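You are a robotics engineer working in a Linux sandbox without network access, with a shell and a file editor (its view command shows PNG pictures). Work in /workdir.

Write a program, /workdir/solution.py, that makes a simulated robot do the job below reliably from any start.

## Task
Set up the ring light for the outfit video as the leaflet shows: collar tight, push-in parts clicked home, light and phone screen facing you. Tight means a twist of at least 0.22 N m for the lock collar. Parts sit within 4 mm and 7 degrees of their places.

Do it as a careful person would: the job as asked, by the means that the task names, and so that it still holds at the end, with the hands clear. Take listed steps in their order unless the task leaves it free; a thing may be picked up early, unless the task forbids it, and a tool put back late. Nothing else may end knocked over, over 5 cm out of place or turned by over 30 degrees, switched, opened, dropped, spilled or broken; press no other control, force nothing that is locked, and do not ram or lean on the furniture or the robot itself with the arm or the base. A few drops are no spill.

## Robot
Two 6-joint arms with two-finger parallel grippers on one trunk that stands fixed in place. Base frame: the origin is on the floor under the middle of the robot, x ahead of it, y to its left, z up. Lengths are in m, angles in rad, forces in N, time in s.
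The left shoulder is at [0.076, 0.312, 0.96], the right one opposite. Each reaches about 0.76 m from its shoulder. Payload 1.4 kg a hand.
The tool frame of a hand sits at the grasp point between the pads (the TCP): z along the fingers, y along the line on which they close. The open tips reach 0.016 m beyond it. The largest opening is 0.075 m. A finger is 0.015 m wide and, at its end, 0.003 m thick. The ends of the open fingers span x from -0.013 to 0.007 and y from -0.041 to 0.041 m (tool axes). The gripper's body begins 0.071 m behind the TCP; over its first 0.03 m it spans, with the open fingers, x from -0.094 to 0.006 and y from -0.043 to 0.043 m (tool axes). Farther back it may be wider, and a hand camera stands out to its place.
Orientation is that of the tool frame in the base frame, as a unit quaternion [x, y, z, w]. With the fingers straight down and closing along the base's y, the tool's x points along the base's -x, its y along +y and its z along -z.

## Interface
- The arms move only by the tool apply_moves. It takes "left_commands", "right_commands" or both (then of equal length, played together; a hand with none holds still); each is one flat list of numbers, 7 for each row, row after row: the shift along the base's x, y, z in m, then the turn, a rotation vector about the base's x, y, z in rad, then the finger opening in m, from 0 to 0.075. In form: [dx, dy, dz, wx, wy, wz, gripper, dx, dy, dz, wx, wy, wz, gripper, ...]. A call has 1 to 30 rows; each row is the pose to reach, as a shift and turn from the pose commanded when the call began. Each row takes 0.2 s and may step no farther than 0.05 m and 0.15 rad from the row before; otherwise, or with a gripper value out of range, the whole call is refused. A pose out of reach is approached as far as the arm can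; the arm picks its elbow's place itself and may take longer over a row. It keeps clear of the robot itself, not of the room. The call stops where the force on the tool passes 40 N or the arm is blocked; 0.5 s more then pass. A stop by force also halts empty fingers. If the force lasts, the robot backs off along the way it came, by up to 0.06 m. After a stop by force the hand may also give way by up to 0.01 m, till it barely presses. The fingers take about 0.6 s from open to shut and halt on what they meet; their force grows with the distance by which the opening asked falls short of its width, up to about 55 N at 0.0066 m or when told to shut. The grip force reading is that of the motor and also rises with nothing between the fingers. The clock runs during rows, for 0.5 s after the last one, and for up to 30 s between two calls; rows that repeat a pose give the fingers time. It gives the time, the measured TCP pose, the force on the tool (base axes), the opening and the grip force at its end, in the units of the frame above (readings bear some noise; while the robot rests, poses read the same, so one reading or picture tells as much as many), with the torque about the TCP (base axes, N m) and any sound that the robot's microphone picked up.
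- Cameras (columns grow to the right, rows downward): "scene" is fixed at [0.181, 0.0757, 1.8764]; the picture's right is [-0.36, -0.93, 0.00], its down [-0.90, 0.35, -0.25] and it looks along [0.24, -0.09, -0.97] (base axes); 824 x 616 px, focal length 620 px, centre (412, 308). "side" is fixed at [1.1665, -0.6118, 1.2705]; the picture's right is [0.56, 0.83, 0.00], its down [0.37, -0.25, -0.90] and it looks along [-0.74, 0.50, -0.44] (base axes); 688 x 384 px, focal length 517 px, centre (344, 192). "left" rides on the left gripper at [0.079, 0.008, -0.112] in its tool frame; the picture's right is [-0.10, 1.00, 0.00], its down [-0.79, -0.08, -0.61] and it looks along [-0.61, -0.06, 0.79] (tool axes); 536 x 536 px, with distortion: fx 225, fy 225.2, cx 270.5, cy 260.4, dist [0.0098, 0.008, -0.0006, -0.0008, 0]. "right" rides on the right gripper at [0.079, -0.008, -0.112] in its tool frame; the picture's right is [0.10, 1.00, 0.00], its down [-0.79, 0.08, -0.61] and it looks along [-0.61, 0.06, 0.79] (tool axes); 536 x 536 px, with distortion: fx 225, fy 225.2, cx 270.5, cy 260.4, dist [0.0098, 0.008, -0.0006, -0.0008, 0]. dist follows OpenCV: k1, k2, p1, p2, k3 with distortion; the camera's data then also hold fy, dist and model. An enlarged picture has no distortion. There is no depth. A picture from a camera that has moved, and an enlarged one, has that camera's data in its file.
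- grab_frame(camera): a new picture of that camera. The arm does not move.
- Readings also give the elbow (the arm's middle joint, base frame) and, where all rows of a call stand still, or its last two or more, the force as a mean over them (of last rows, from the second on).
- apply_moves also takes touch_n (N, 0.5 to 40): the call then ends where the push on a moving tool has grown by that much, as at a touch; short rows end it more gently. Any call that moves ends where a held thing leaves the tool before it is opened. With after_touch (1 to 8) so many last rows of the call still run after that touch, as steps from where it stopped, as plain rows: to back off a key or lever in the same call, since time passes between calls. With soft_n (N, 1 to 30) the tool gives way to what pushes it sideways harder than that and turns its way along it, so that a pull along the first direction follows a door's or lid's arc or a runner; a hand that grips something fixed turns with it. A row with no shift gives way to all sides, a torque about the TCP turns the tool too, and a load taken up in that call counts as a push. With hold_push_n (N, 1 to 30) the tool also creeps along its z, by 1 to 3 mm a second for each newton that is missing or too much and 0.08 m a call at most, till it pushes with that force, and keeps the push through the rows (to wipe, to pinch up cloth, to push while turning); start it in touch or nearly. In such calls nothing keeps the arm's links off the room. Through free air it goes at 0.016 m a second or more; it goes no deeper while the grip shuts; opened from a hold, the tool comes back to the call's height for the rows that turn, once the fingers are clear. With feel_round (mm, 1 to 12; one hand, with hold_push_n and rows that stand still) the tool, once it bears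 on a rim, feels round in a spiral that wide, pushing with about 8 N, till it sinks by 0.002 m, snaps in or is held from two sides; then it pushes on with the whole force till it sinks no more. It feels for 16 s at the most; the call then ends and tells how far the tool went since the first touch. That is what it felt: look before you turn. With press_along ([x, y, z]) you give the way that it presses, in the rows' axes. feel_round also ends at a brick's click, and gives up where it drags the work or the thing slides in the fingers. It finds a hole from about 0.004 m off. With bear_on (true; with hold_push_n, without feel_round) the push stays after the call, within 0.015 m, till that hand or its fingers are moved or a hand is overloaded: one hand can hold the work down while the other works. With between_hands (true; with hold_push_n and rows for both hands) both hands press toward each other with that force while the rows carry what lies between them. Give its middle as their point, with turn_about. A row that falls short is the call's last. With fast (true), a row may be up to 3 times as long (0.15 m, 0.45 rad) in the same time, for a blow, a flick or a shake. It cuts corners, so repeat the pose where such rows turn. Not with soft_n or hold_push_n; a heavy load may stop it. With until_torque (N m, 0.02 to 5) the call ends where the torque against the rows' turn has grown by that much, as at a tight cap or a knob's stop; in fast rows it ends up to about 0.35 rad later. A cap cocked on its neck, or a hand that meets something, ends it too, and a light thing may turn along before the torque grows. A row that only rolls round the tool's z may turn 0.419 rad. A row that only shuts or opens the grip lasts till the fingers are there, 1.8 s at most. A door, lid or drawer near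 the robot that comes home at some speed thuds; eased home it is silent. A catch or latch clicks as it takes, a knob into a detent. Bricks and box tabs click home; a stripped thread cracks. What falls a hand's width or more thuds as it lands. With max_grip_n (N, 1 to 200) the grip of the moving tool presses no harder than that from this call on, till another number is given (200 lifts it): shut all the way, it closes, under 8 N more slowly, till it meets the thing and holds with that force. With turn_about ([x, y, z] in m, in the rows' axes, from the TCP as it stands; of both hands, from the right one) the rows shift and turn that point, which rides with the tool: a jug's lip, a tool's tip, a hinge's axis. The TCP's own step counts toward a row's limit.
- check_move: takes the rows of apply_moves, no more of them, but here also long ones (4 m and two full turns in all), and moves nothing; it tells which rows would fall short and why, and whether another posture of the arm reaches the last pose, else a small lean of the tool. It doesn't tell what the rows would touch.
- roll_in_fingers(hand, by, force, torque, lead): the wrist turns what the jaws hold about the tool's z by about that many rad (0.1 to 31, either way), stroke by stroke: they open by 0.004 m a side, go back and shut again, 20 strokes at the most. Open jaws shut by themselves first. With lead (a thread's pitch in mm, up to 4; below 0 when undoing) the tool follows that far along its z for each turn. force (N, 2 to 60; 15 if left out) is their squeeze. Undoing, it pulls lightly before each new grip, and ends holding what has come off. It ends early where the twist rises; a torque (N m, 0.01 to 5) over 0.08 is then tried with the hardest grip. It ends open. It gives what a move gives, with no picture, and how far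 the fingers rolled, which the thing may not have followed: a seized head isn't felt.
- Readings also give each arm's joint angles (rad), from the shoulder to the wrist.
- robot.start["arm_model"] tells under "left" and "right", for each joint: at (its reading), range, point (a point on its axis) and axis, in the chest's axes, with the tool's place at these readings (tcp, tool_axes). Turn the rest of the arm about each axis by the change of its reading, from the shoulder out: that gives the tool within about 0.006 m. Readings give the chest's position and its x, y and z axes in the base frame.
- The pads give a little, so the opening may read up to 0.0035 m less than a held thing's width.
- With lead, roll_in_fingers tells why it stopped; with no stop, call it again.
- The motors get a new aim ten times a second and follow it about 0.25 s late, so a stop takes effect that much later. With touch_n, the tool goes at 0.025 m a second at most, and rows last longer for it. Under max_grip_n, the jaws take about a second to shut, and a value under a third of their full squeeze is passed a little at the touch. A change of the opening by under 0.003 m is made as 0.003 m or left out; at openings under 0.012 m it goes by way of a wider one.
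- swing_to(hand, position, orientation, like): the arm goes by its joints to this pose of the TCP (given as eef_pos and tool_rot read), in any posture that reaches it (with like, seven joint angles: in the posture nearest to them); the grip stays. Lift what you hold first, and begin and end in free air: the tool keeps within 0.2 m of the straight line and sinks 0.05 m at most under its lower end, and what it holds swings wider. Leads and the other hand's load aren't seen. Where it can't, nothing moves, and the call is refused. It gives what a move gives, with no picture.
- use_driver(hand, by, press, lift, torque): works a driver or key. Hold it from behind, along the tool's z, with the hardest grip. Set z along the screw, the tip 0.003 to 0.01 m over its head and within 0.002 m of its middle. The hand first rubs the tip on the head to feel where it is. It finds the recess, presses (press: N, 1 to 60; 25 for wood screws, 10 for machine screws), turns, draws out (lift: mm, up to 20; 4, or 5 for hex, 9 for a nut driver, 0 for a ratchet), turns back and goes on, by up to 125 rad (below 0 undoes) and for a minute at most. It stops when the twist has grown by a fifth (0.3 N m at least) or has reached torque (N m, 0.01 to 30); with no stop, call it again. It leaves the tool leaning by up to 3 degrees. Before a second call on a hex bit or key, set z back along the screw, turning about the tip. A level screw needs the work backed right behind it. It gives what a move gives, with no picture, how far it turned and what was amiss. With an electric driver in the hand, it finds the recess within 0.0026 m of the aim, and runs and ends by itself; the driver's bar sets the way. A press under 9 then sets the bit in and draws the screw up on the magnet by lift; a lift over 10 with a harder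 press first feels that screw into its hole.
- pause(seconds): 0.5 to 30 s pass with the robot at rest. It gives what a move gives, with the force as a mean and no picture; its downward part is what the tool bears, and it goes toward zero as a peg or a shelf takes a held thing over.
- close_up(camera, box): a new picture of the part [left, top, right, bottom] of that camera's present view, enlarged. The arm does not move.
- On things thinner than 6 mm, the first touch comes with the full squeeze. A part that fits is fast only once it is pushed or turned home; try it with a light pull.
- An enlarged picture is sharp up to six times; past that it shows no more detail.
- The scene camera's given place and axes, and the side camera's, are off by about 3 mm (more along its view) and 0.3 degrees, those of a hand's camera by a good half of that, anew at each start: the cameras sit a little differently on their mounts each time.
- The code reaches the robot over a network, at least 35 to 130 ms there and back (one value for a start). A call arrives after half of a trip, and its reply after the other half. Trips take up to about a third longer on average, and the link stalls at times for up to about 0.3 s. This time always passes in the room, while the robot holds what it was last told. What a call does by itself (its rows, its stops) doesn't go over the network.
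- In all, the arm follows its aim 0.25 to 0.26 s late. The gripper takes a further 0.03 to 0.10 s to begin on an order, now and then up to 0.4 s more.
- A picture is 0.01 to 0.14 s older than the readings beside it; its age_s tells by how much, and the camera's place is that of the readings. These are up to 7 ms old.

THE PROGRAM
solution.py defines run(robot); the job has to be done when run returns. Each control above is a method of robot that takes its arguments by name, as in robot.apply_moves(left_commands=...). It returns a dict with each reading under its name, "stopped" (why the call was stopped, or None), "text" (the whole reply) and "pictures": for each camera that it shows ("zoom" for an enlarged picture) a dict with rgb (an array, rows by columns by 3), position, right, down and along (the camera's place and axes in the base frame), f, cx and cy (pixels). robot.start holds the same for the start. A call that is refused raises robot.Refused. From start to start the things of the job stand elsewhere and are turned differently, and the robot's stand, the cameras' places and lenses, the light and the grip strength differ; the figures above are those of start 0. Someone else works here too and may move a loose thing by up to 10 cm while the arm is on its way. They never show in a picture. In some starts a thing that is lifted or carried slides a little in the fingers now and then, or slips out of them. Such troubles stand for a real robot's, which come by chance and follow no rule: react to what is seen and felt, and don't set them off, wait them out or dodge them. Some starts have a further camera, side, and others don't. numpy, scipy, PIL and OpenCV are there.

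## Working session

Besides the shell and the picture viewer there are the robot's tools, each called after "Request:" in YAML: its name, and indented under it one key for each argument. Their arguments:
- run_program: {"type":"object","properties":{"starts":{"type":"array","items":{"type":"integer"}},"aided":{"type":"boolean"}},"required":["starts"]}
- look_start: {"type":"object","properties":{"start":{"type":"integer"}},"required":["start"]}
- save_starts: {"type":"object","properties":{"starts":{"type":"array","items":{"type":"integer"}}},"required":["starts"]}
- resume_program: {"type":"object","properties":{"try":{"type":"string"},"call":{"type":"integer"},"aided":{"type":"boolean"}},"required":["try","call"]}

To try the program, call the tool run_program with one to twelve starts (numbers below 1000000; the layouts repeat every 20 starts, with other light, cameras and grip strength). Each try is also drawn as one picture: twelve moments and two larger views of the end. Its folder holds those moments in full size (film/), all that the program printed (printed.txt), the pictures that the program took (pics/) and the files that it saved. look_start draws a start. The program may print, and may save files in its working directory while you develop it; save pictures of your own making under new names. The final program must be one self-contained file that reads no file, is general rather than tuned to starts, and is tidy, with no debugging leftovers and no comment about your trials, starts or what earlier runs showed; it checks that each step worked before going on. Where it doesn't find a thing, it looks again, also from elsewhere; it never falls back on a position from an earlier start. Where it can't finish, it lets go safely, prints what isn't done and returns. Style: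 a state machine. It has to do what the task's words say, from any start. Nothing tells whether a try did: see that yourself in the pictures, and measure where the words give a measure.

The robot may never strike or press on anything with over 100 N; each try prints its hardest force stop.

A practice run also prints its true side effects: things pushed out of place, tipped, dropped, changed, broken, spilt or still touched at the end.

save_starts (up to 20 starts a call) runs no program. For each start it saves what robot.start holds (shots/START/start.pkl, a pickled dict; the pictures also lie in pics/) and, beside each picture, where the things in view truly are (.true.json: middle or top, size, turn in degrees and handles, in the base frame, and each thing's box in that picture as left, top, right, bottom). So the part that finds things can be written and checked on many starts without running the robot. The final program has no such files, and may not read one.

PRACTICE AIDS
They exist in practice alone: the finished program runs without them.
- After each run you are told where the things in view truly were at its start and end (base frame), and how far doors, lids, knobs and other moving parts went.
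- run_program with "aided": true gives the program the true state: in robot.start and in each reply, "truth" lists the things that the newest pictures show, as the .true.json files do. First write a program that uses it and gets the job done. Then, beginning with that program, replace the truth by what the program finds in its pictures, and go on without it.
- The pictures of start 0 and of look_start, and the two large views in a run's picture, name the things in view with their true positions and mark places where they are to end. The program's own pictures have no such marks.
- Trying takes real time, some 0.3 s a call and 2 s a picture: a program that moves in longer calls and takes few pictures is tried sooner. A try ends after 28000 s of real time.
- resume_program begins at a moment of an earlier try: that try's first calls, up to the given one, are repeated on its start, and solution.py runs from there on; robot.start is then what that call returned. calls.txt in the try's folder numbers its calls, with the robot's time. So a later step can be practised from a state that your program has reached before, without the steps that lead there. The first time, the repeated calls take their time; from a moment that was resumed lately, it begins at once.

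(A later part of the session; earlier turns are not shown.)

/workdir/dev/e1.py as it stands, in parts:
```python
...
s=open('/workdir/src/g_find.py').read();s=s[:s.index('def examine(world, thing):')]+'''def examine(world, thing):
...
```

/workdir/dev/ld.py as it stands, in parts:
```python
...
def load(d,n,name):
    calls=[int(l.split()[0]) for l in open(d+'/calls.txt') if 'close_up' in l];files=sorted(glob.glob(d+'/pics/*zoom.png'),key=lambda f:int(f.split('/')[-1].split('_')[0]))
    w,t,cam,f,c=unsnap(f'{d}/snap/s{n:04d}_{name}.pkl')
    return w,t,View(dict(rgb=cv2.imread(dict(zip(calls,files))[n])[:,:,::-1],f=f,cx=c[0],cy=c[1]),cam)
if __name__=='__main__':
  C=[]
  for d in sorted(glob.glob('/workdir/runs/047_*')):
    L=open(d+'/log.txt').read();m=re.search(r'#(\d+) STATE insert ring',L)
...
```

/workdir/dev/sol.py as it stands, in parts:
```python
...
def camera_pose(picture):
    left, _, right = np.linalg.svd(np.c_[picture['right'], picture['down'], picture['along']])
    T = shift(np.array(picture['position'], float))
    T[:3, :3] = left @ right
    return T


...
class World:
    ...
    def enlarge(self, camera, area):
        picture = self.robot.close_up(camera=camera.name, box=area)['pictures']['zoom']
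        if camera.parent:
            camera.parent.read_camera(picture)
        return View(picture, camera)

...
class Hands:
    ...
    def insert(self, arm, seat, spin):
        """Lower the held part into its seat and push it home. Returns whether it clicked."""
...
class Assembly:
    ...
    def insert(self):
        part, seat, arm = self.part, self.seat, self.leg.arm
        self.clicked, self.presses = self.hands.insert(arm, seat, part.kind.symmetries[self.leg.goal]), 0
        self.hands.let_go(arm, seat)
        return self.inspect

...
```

```bash
cd /workdir; cat > /tmp/seq.py <<'E'
import glob,json,sys,numpy as np,cv2
def load(s):
    d=glob.glob(f'/workdir/runs/*_start{s}')[-1] if not s.count('_') else '/workdir/runs/'+s
    L=[l.split() for l in open(d+'/calls.txt')]
    calls=[(int(l[0]),float(l[1])) for l in L if 'close_up' in l]
    files=sorted(glob.glob(d+'/pics/*zoom.png'),key=lambda f:int(f.split('/')[-1].split('_')[0]))
    return d,L,{n:(t,f,json.load(open(f[:-3]+'json'))) for (n,t),f in zip(calls,files)}
if __name__=='__main__':
    d,L,P=load(sys.argv[1]);a,b=int(sys.argv[2]),int(sys.argv[3]);step=int(sys.argv[4]) if len(sys.argv)>4 else 1
    W=int(sys.argv[5]) if len(sys.argv)>5 else 200
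    ims=[]
    for n,(t,f,j) in P.items():
        if a<=n<=b:
            im=cv2.imread(f);h,w=im.shape[:2];k=W/max(h,w);im=cv2.resize(im,None,fx=k,fy=k,interpolation=cv2.INTER_AREA);im=(255*(im/255.)**.75).astype('u1')
            c=np.zeros((W,W,3),'u1');c[:im.shape[0],:im.shape[1]]=im
            cv2.putText(c,'%d %.0fs%s'%(n,t,' S' if j['position'][2]>1.6 else ''),(2,14),0,.5,(0,255,255),1);ims.append(c)
    ims=ims[::step];C=1600//W
    while len(ims)%C: ims.append(ims[0]*0)
    cv2.imwrite(f'/tmp/m_{sys.argv[1]}.png',np.vstack([np.hstack(ims[i:i+C]) for i in range(0,len(ims),C)]));print(len(ims))
E
for s in 133 134 137 150; do echo $s; awk '{printf "%s", ($4=="close_up"?"c":"m"); if($1%50==0) printf "[%d:%ds]",$1,$2}' runs/051_start$s/calls.txt; echo; done
```

```text
133
mmcccccccccccccccccmcmcmcmmcmcmcmcmcmcmmmcmcmcmcmm[50:86s]mcmcccccccccccccccmmcmcmmmmcmcmcmcmmcmmmcmcccccccc[100:142s]cccccccmcmcmmmmmmcmcmcmcmcmmmcmccccccccccccccccmcm[150:190s]cmcmmmmcmmcmmcmcmmmmmmmcmmmmmmmccmcmcmcmmmcmcmmmcm[200:257s]cmmmmmmmcmmmmmmmccmcmcmcmmmcmcmmcmcmccmmmmmmmmcmmm[250:331s]ccmcmcmcmmmcmmmmmmcccccccccccccmcccccmcccccccccccc[300:381s]ccmcccccmcccccmccccccccccccccmcccccmcccccccccccccc[350:420s]mcccccmcccccmccccccccccccccmcccccmcccccmcccccccccc[400:462s]ccccmcccccmccccccccccccccmcccccmccccccccccccccmccc[450:499s]ccmccccccccccccccmcccccmccccccccccccccmcccccmccccc[500:536s]cccccccccmcccccmcccccmccccccccccccccmcccccmccccccc[550:572s]cccccccmcccccmcccccmccccccccccccccmcccccmccccccccc[600:609s]cccccmcccccmcccccmccccccccccccccmcccccmccccccccccc[650:645s]cccmcccccmccccccccccccccmcccccmcccccmcccccmcccccmm[700:692s]ccccmcccccmcccccmmmcccccccccccccmcccccmccccccccccm[750:733s]cmmmcccccccccccccmcccccmccccccccccmcmmmccccccccccc[800:773s]ccmcccccmccccccccccmcmmmcccccccccccccmcccccmcccccm[850:819s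]ccccccccccccccmcccccmccccccccccmcmcmcmcmmmcmcmmmmm[900:877s]cccmcccccccccccccmcccccmccccccccccccccmcccccmccccc[950:911s]cccccccccmcccccmccccccccccccccmcccccmccccccccccmcm[1000:982s]cmcmmmmmmcmmcmmmmmccmcmcmmmmcmcmmmmmccmmmccccccccc[1050:1091s]cmmccccccccccmmccccccccccmm
134
mmccccccccccccccccmmcmcmcmmcmcmcmcmcmcmcmmmmcmmcmm[50:100s]mmmccmmcmcmmmmmcmcmcmcmcmcmmcmmmcmcccccccccccccccm[100:161s]cmcmmmmmcmcmcmmmcmccccccccccccccccmcmcmcmmmcmcmcmc[150:217s]mmmmmmmcmmcmcmmcmccmmmmmmmmcmmmmcmmmcmmcmcmmmmmmmm[200:292s]mmmmmccmmcmcmcmmmcmmcmmmcmcmmmmmmmcmmmmmmmmcccmcmc[250:363s]mcmmmcmmcmmmcmmcmccmmmmmmmcmmmccccmcmcmcmmmcmmcmcm[300:448s]cmccmmmmmcmmmmmmmmccmmcmcmmmmcccccccccmcmcmcmmmmcm[350:518s]cmmmmmcmmmcccccccccmmcccccccccmmcccccccccmmccccccc[400:552s]ccmmcccccccccmmcccccccccmmcccccccccmm
137
mmccccccccccccccccccmcmcmcmmcmcmcmcmcmcmcmmmmmmccm[50:92s]cmmcmcmmmmmcccmcmcmmmmmmmmcmmmcmcccccccccccccccmcm[100:158s]cmcmmmmmmcmcmmmmmcccmmcmcmmmmmmcmcmcmcmcmmmcmccccc[150:226s]ccccccccccmcmcmmmcmcmcmmmcmccccccccccccccccmcmcmmm[200:274s]mcmmcmmcmcmmmmmcmmmmmmmccmcmcmcmmmcmmcmcmcmmmmmmcm[250:344s]mmmmmmccmcmcmcmmmmcmcmmmcmcmmmmmmcmmmcccmcmcmcmmmc[300:409s]mcmmcmcmccmmmmmmmcmmmmmmmccmmcmmcmcmmmmcmcmmmcmcmc[350:500s]cmmmmmmmcmmmcccmcmcmcmmmmcmcmmmmmcccmcmcmmmmmmcmmc[400:583s]mmmmcmcmccmmmmmmmcmmmcmcmmmmmmmcmmmmmmmcmmmmmmmcmm[450:678s]mmmmmmmmmmmmmmmmmmcmmmmmmmmmmmmmmmmmmmmmcmmmcccccc[500:752s]cmcmmmcccccccccmcmcmcmmmmmcmmcmcmcmccmmmmmmmmcmmmc[550:830s]mcmmmmmcmmmmmmmcmmmmmmmcmmmmmmmmmmmmmmmmmmmcmmmmmm[600:934s]mmmmmmmmmmmmmmcmmmmmmmmmmmmmmmmmmmmcmmmmmmmmmmmmmm[650:1014s]mmmmmmmcmmmmmmmmmmmmmmmmmmmcmmmmcccccccmcmmmcccccc[700:1089s]cccmcmmmccccccccmmccccccccmmccccccccmmccccccccmm
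150
mmccccccccccccccccmcmcmcmmcmcmcmcmcmcmcmmmmcmcmmmm[50:92s]mccmmcmcmcmmmcmcmmmmmcccccmcmcmmmcmcmcmmmcmccccccc[100:158s]cccccccccmcmcmcmmmmcmmcmcmcmmmmmmcmmmmmmmccmcmcmcm[150:219s]mmmmmcmcmmmmcmcmmmmmmmcmmcmcmcmmcmmccccccccccmmcmc[200:291s]mcmmmmmmmcmmmmmmmccmcmcmcmmmmmmcmmcmmmmmccmmcmcmmm[250:365s]mmcmmcmmmcmcmccmmmmmmmcmmmcccmcmcmmmmcmcmmcmcmccmm[300:448s]mmmcmmmmmmccmmcmcmmmmcmmcmmmmmccmmcmmmmcccccccccmc[350:531s]mcmcmmmmmmcmcmmmmmccmcmmmmcccccccccmcmcmcmmmmmcmcm[400:602s]mmmmccmmcmmmmmcccccccccmcmcmcmmmmmcmcmmmmmccmcmmmm[450:687s]cccccccccmcmcmcmmmcmcmmmmmccmmcmmmmcccccccccmcmcmc[500:761s]mmmmmmcmcmmmmmccmcmcmmmmcccccccccccmcmcmcmmmcmcmmm[550:827s]mmccmmmcmmmmmcccccccccmcmcmcmmmcmcmmmmmccmmmcmmmmc[600:923s]ccccccccmcmmm
```

```bash
cd /workdir; python /tmp/seq.py 133 303 345 1 200; cp /tmp/m_133.png /tmp/m_133a.png; python /tmp/seq.py 133 880 1020 3 160;  python /tmp/seq.py 150 318 420 1 200; python /tmp/seq.py 137 395 690 1 160; python /tmp/seq.py 134 325 372 1 266
```

```text
40
40
48
60
30
```

View /tmp/m_133a.png

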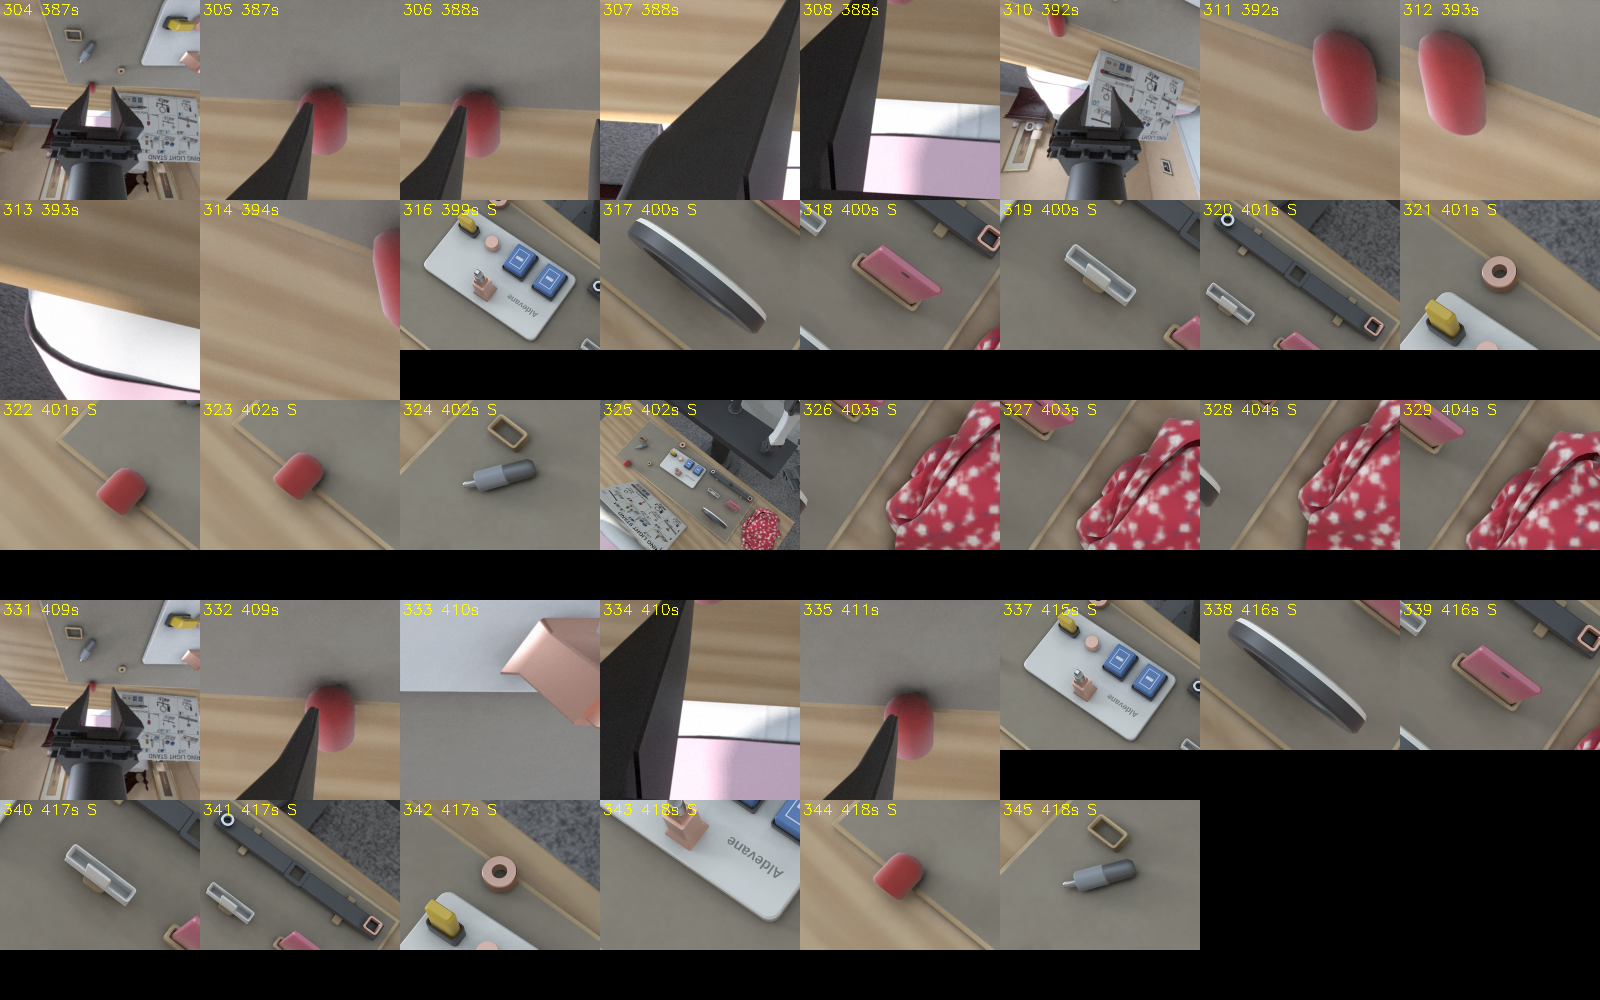

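View /tmp/m_150.png

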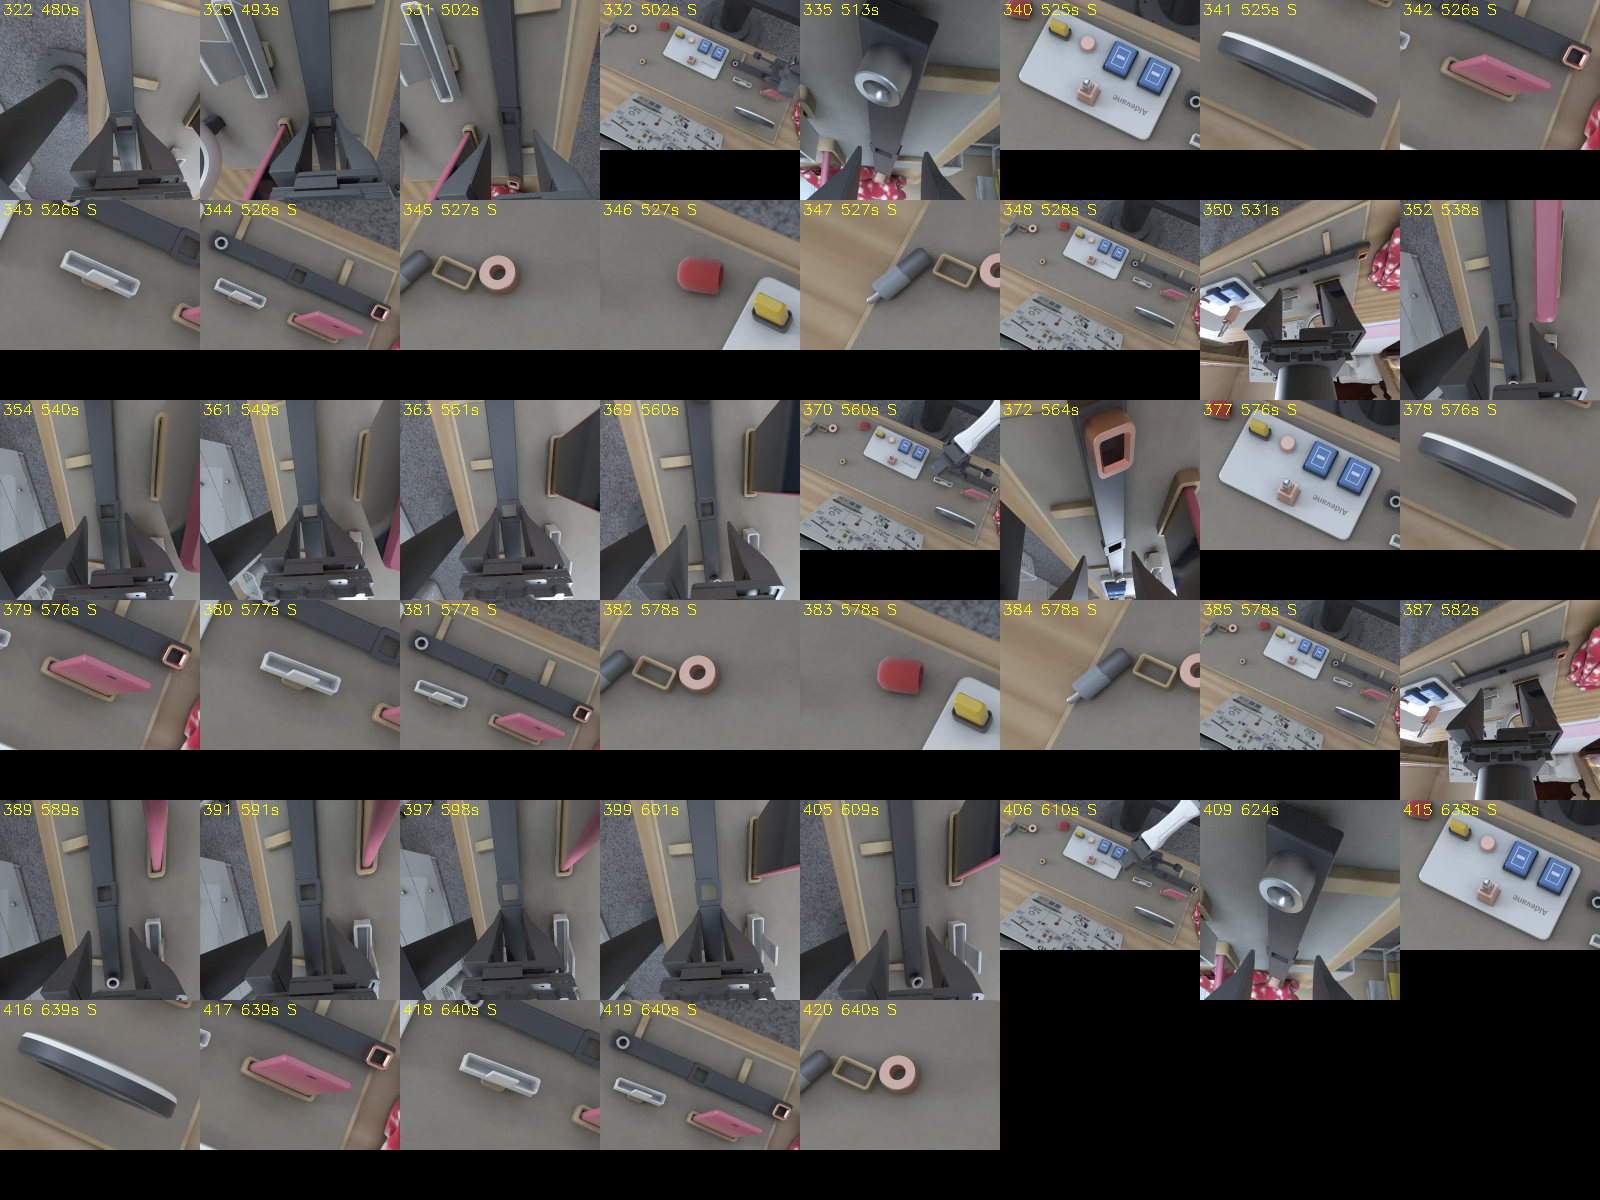

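View /tmp/m_137.png

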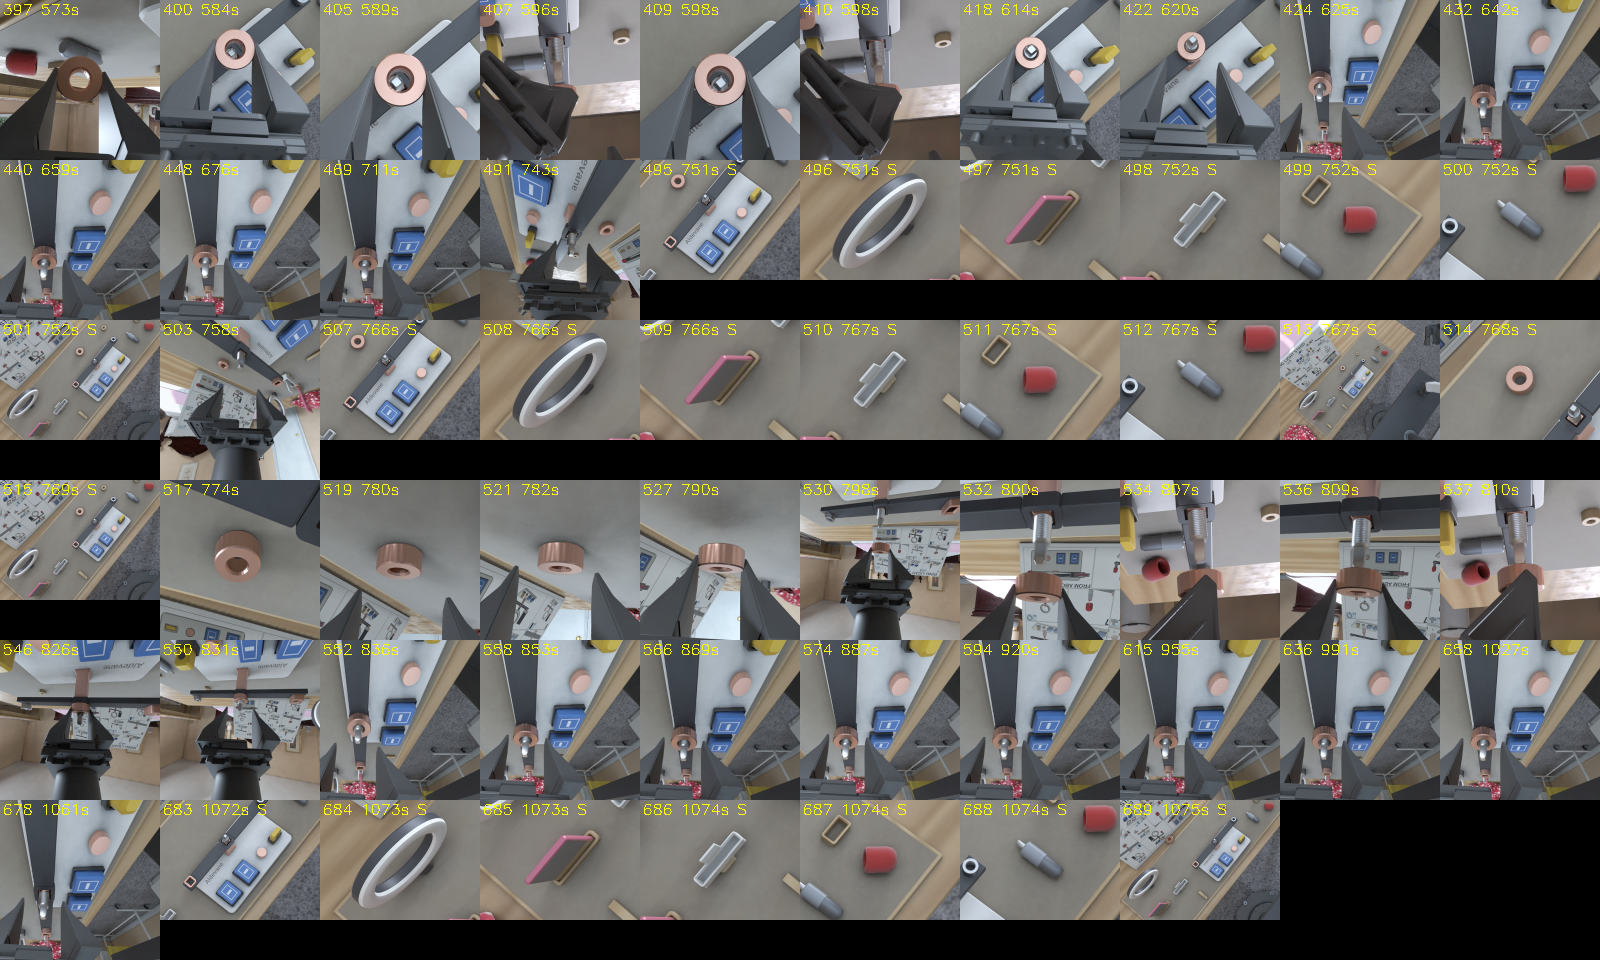

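View /tmp/m_134.png

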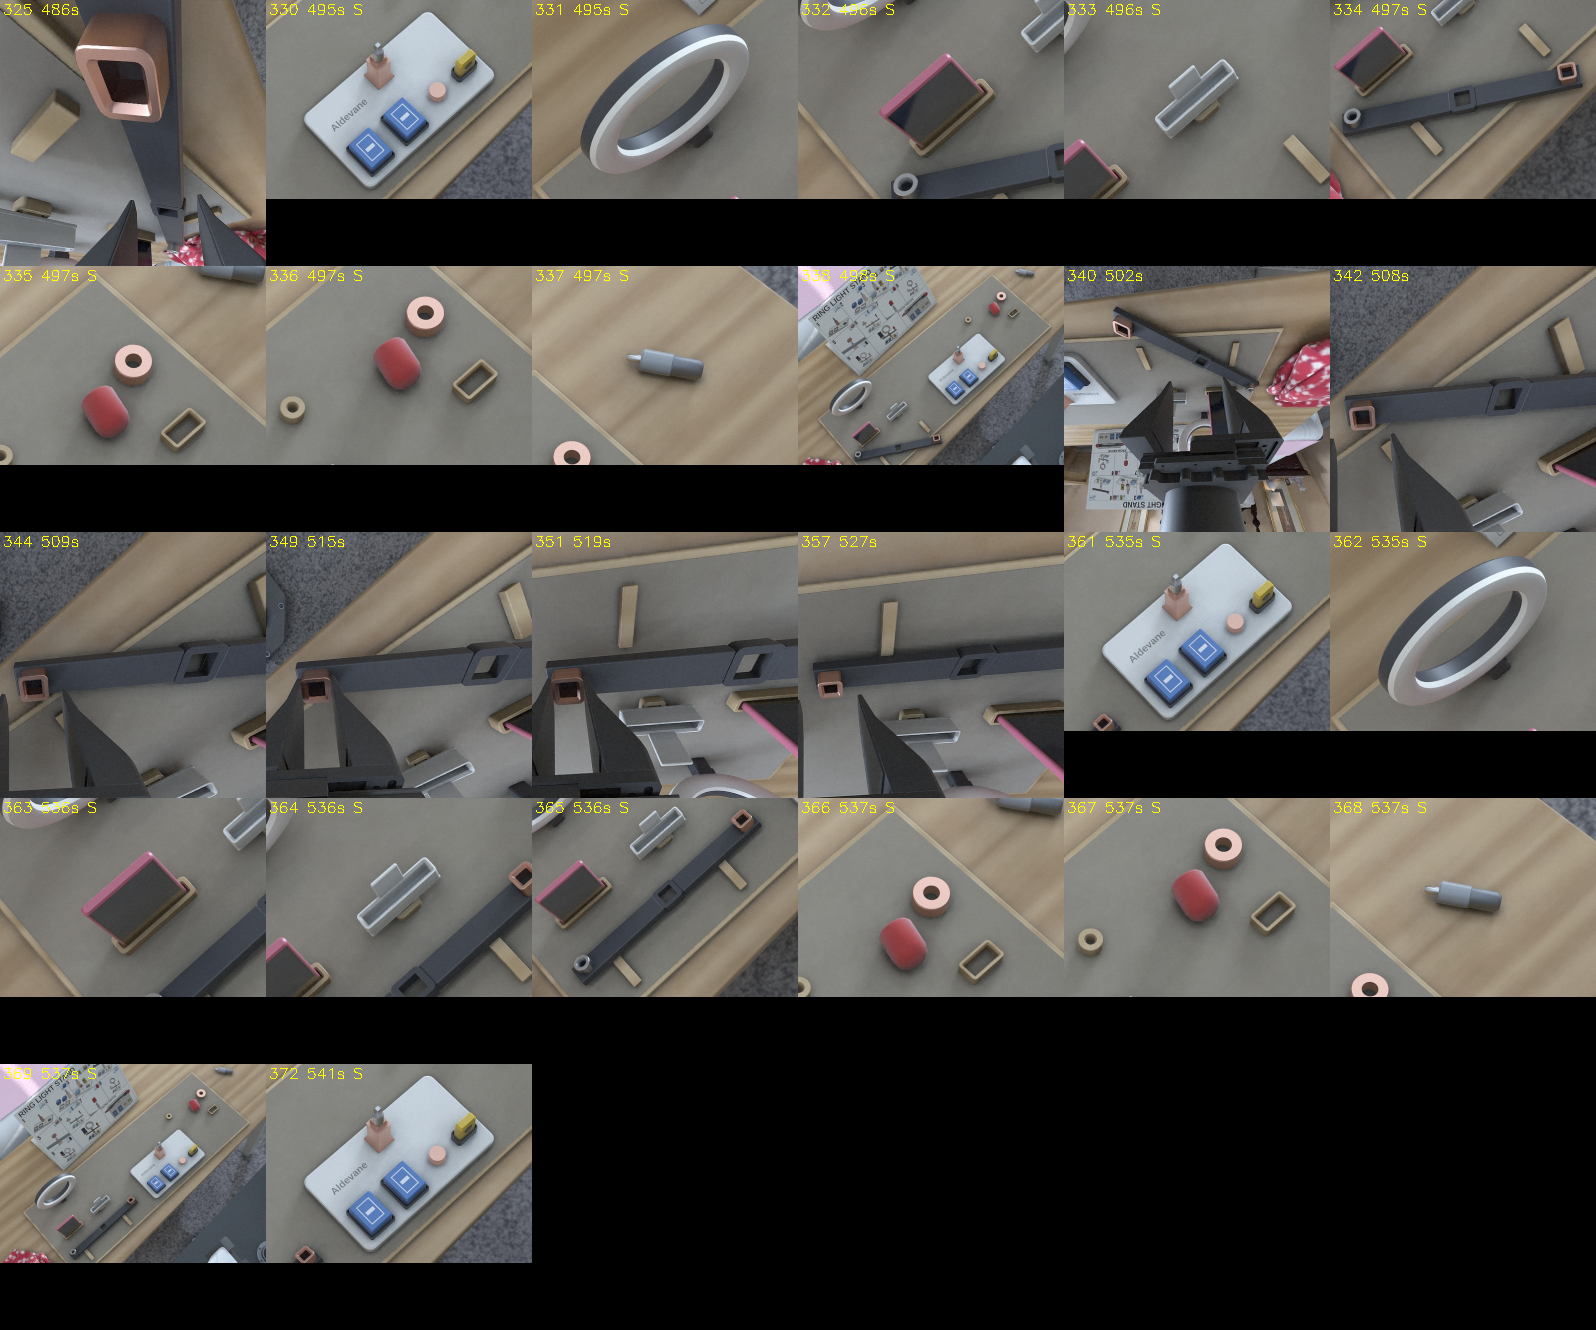

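```bash
cd /workdir; cat > /tmp/pick.py <<'E'
import sys;sys.path.insert(0,'/tmp')
from seq import *
ims=[];W=int(sys.argv[1])
for a in sys.argv[2:]:
    s,ns=a.split(':');d,L,P=load(s)
    for n in ns.split(','):
        n=min(P,key=lambda k:abs(k-int(n)));t,f,j=P[n]
        im=cv2.imread(f);h,w=im.shape[:2];k=W/max(h,w);im=cv2.resize(im,None,fx=k,fy=k,interpolation=cv2.INTER_AREA);im=(255*(im/255.)**.75).astype('u1')
        c=np.zeros((W,W,3),'u1');c[:im.shape[0],:im.shape[1]]=im;cv2.putText(c,'%s %d'%(s,n),(2,14),0,.5,(0,255,255),1);ims.append(c)
C=1600//W
while len(ims)%C: ims.append(ims[0]*0)
cv2.imwrite('/tmp/p.png',np.vstack([np.hstack(ims[i:i+C]) for i in range(0,len(ims),C)]))
E
python /tmp/pick.py 320 137:366,368,370,372,377,383,384,386,388,390,397,405,418,422,424,432,517,550,552,558; for s in 138 139 143; do awk '{printf "%s", ($4=="close_up"?"c":"m"); if($1%50==0) printf "[%d]",$1}' runs/051_start$s/calls.txt | cut -c330-700; echo; done; grep -h "COLLAR\|TWIST" runs/04[67]_start97/log.txt | head -40; for d in runs/04[67]_*; do echo -n "$(grep -c COLLAR $d/log.txt) "; done
```

```text
mmmmmmcmmmmmmccmcmcmmmmmcmcmcmcmccmmmmmmcmmmcccmmc[350]ccccccccmcmcmcmmmmmmcmcmmcmcmccmmmmmmcmmmcmcmmmmmm[400]mcmmmmmmcmmmmmmcmmmmmmmcmmmmmmcmmmmmmmcmmmmmcmmmmm[450]mcmmmmmcmmmmmcmmmmmmmcmmmmmmcmmmmmcmmmmmmmcmmmmmmc[500]mmmmmmmmmmmmcmmcmcmmmmcmcmmmmcmmcmccmmmmmmmmmmcccm[550]mcmcmmmmmmcmcmmmmmcccmcmcmmmcmcmmcmcmccmmmmmmmcmmm[600]mmmcmcmcmmmmmmmmmmmcccmmcmcmcmmmmcmmcmccm

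cccmcmcmcmmmcmcmmcmcmccmmmmmmcmmmmmmmmcmcmcmmmmmmm[350]mmmmmmmccmmmcmcmcmmmcmmcmmmmmccmcmcmmmmmcmcmmccmcm[400]mcmccmmmmmmmmcmmmccmmcmcmcmmmcmcmmcmcmccmmmmmmmcmm[450]mcmcmmmmmmmcmmmmmmcmmmmmcmmmmmmmcmmmmmmmcmmmmmcmmm[500]mmmcmmmmmcmmmmmcmmmmmmmcmmmmmmmcmmmmmmcmmmmmcmmmmm[550]cmmmmmcmmmmmmmmmmcmmcmcmmmcmcmcmmcmccmmmmmmmmmcmmm[600]mmmccmmcmcmcmmmmmmcmmcmmmmmcccmcmcmmmmcmc

mcmcmccmmmmmcmmmmmmmmcmcmcmmmmmmmmmmmmmmccmmmcmcmm[350]mmcmmcmmmmmccmmcmcmmmcmcmmcmcmmmmmmmcmmmccmcmcmcmm[400]mmcmcmmmcmcmccmmmmmmmmcmmmcmcmmmmmmmcmmmmmmcmmmmmm[450]cmmmmmmmcmmmmmmcmmmmmmmcmmmmmmcmmmmmcmmmmmcmmmmmcm[500]mmmmmcmmmmmcmmmmmmmcmmmmmcmmmmmcmmmmmmmmcmmcmcmmmm[550]mmcmcmmcmcmccmmmmmmmmcmmmmmmmccmmcmcmmmmcmmcmmcmcm[600]ccmmmmmmcmmmmmmcmcmcmmmmmmmmmmccmcmcmcmmm

#481 COLLAR 8.01971266346084 None
#488 COLLAR 8.053601930773771 None
#494 COLLAR 7.9754143406850915 None
#500 COLLAR 7.702009222082973 None
#506 COLLAR 7.413931702913032 None
#514 COLLAR 7.110478982717494 None
#522 COLLAR 6.862846094143032 None
#530 COLLAR 6.552321241593287 None
#536 COLLAR 6.2129298916215046 None
#543 COLLAR 5.765011337194675 None
#549 COLLAR 5.359309449923827 None
#557 COLLAR 4.94655000250796 None
#563 COLLAR 4.453234098347261 None
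#571 COLLAR 4.091796452576901 None
#579 COLLAR 3.585408011680405 None
#585 COLLAR 3.1111712243884067 None
#593 COLLAR 2.69070794313625 None
#601 COLLAR 2.30639106157253 None
#607 COLLAR 1.8862760732035189 None
#615 COLLAR 1.4125347457868975 None
#622 COLLAR 1.1017862519415584 None
#629 TWIST 0.388435479160815 0.0367
#630 TWIST 0.41685411918599075 0.0367
#631 TWIST 0.46117848307028936 0.0367
#632 TWIST 0.5093791025215229 0.0367
16 16 15 16 22 18 16 15 18 16 16 21 16 16 16 18 15 16 20 16 15 16 16 16 
```

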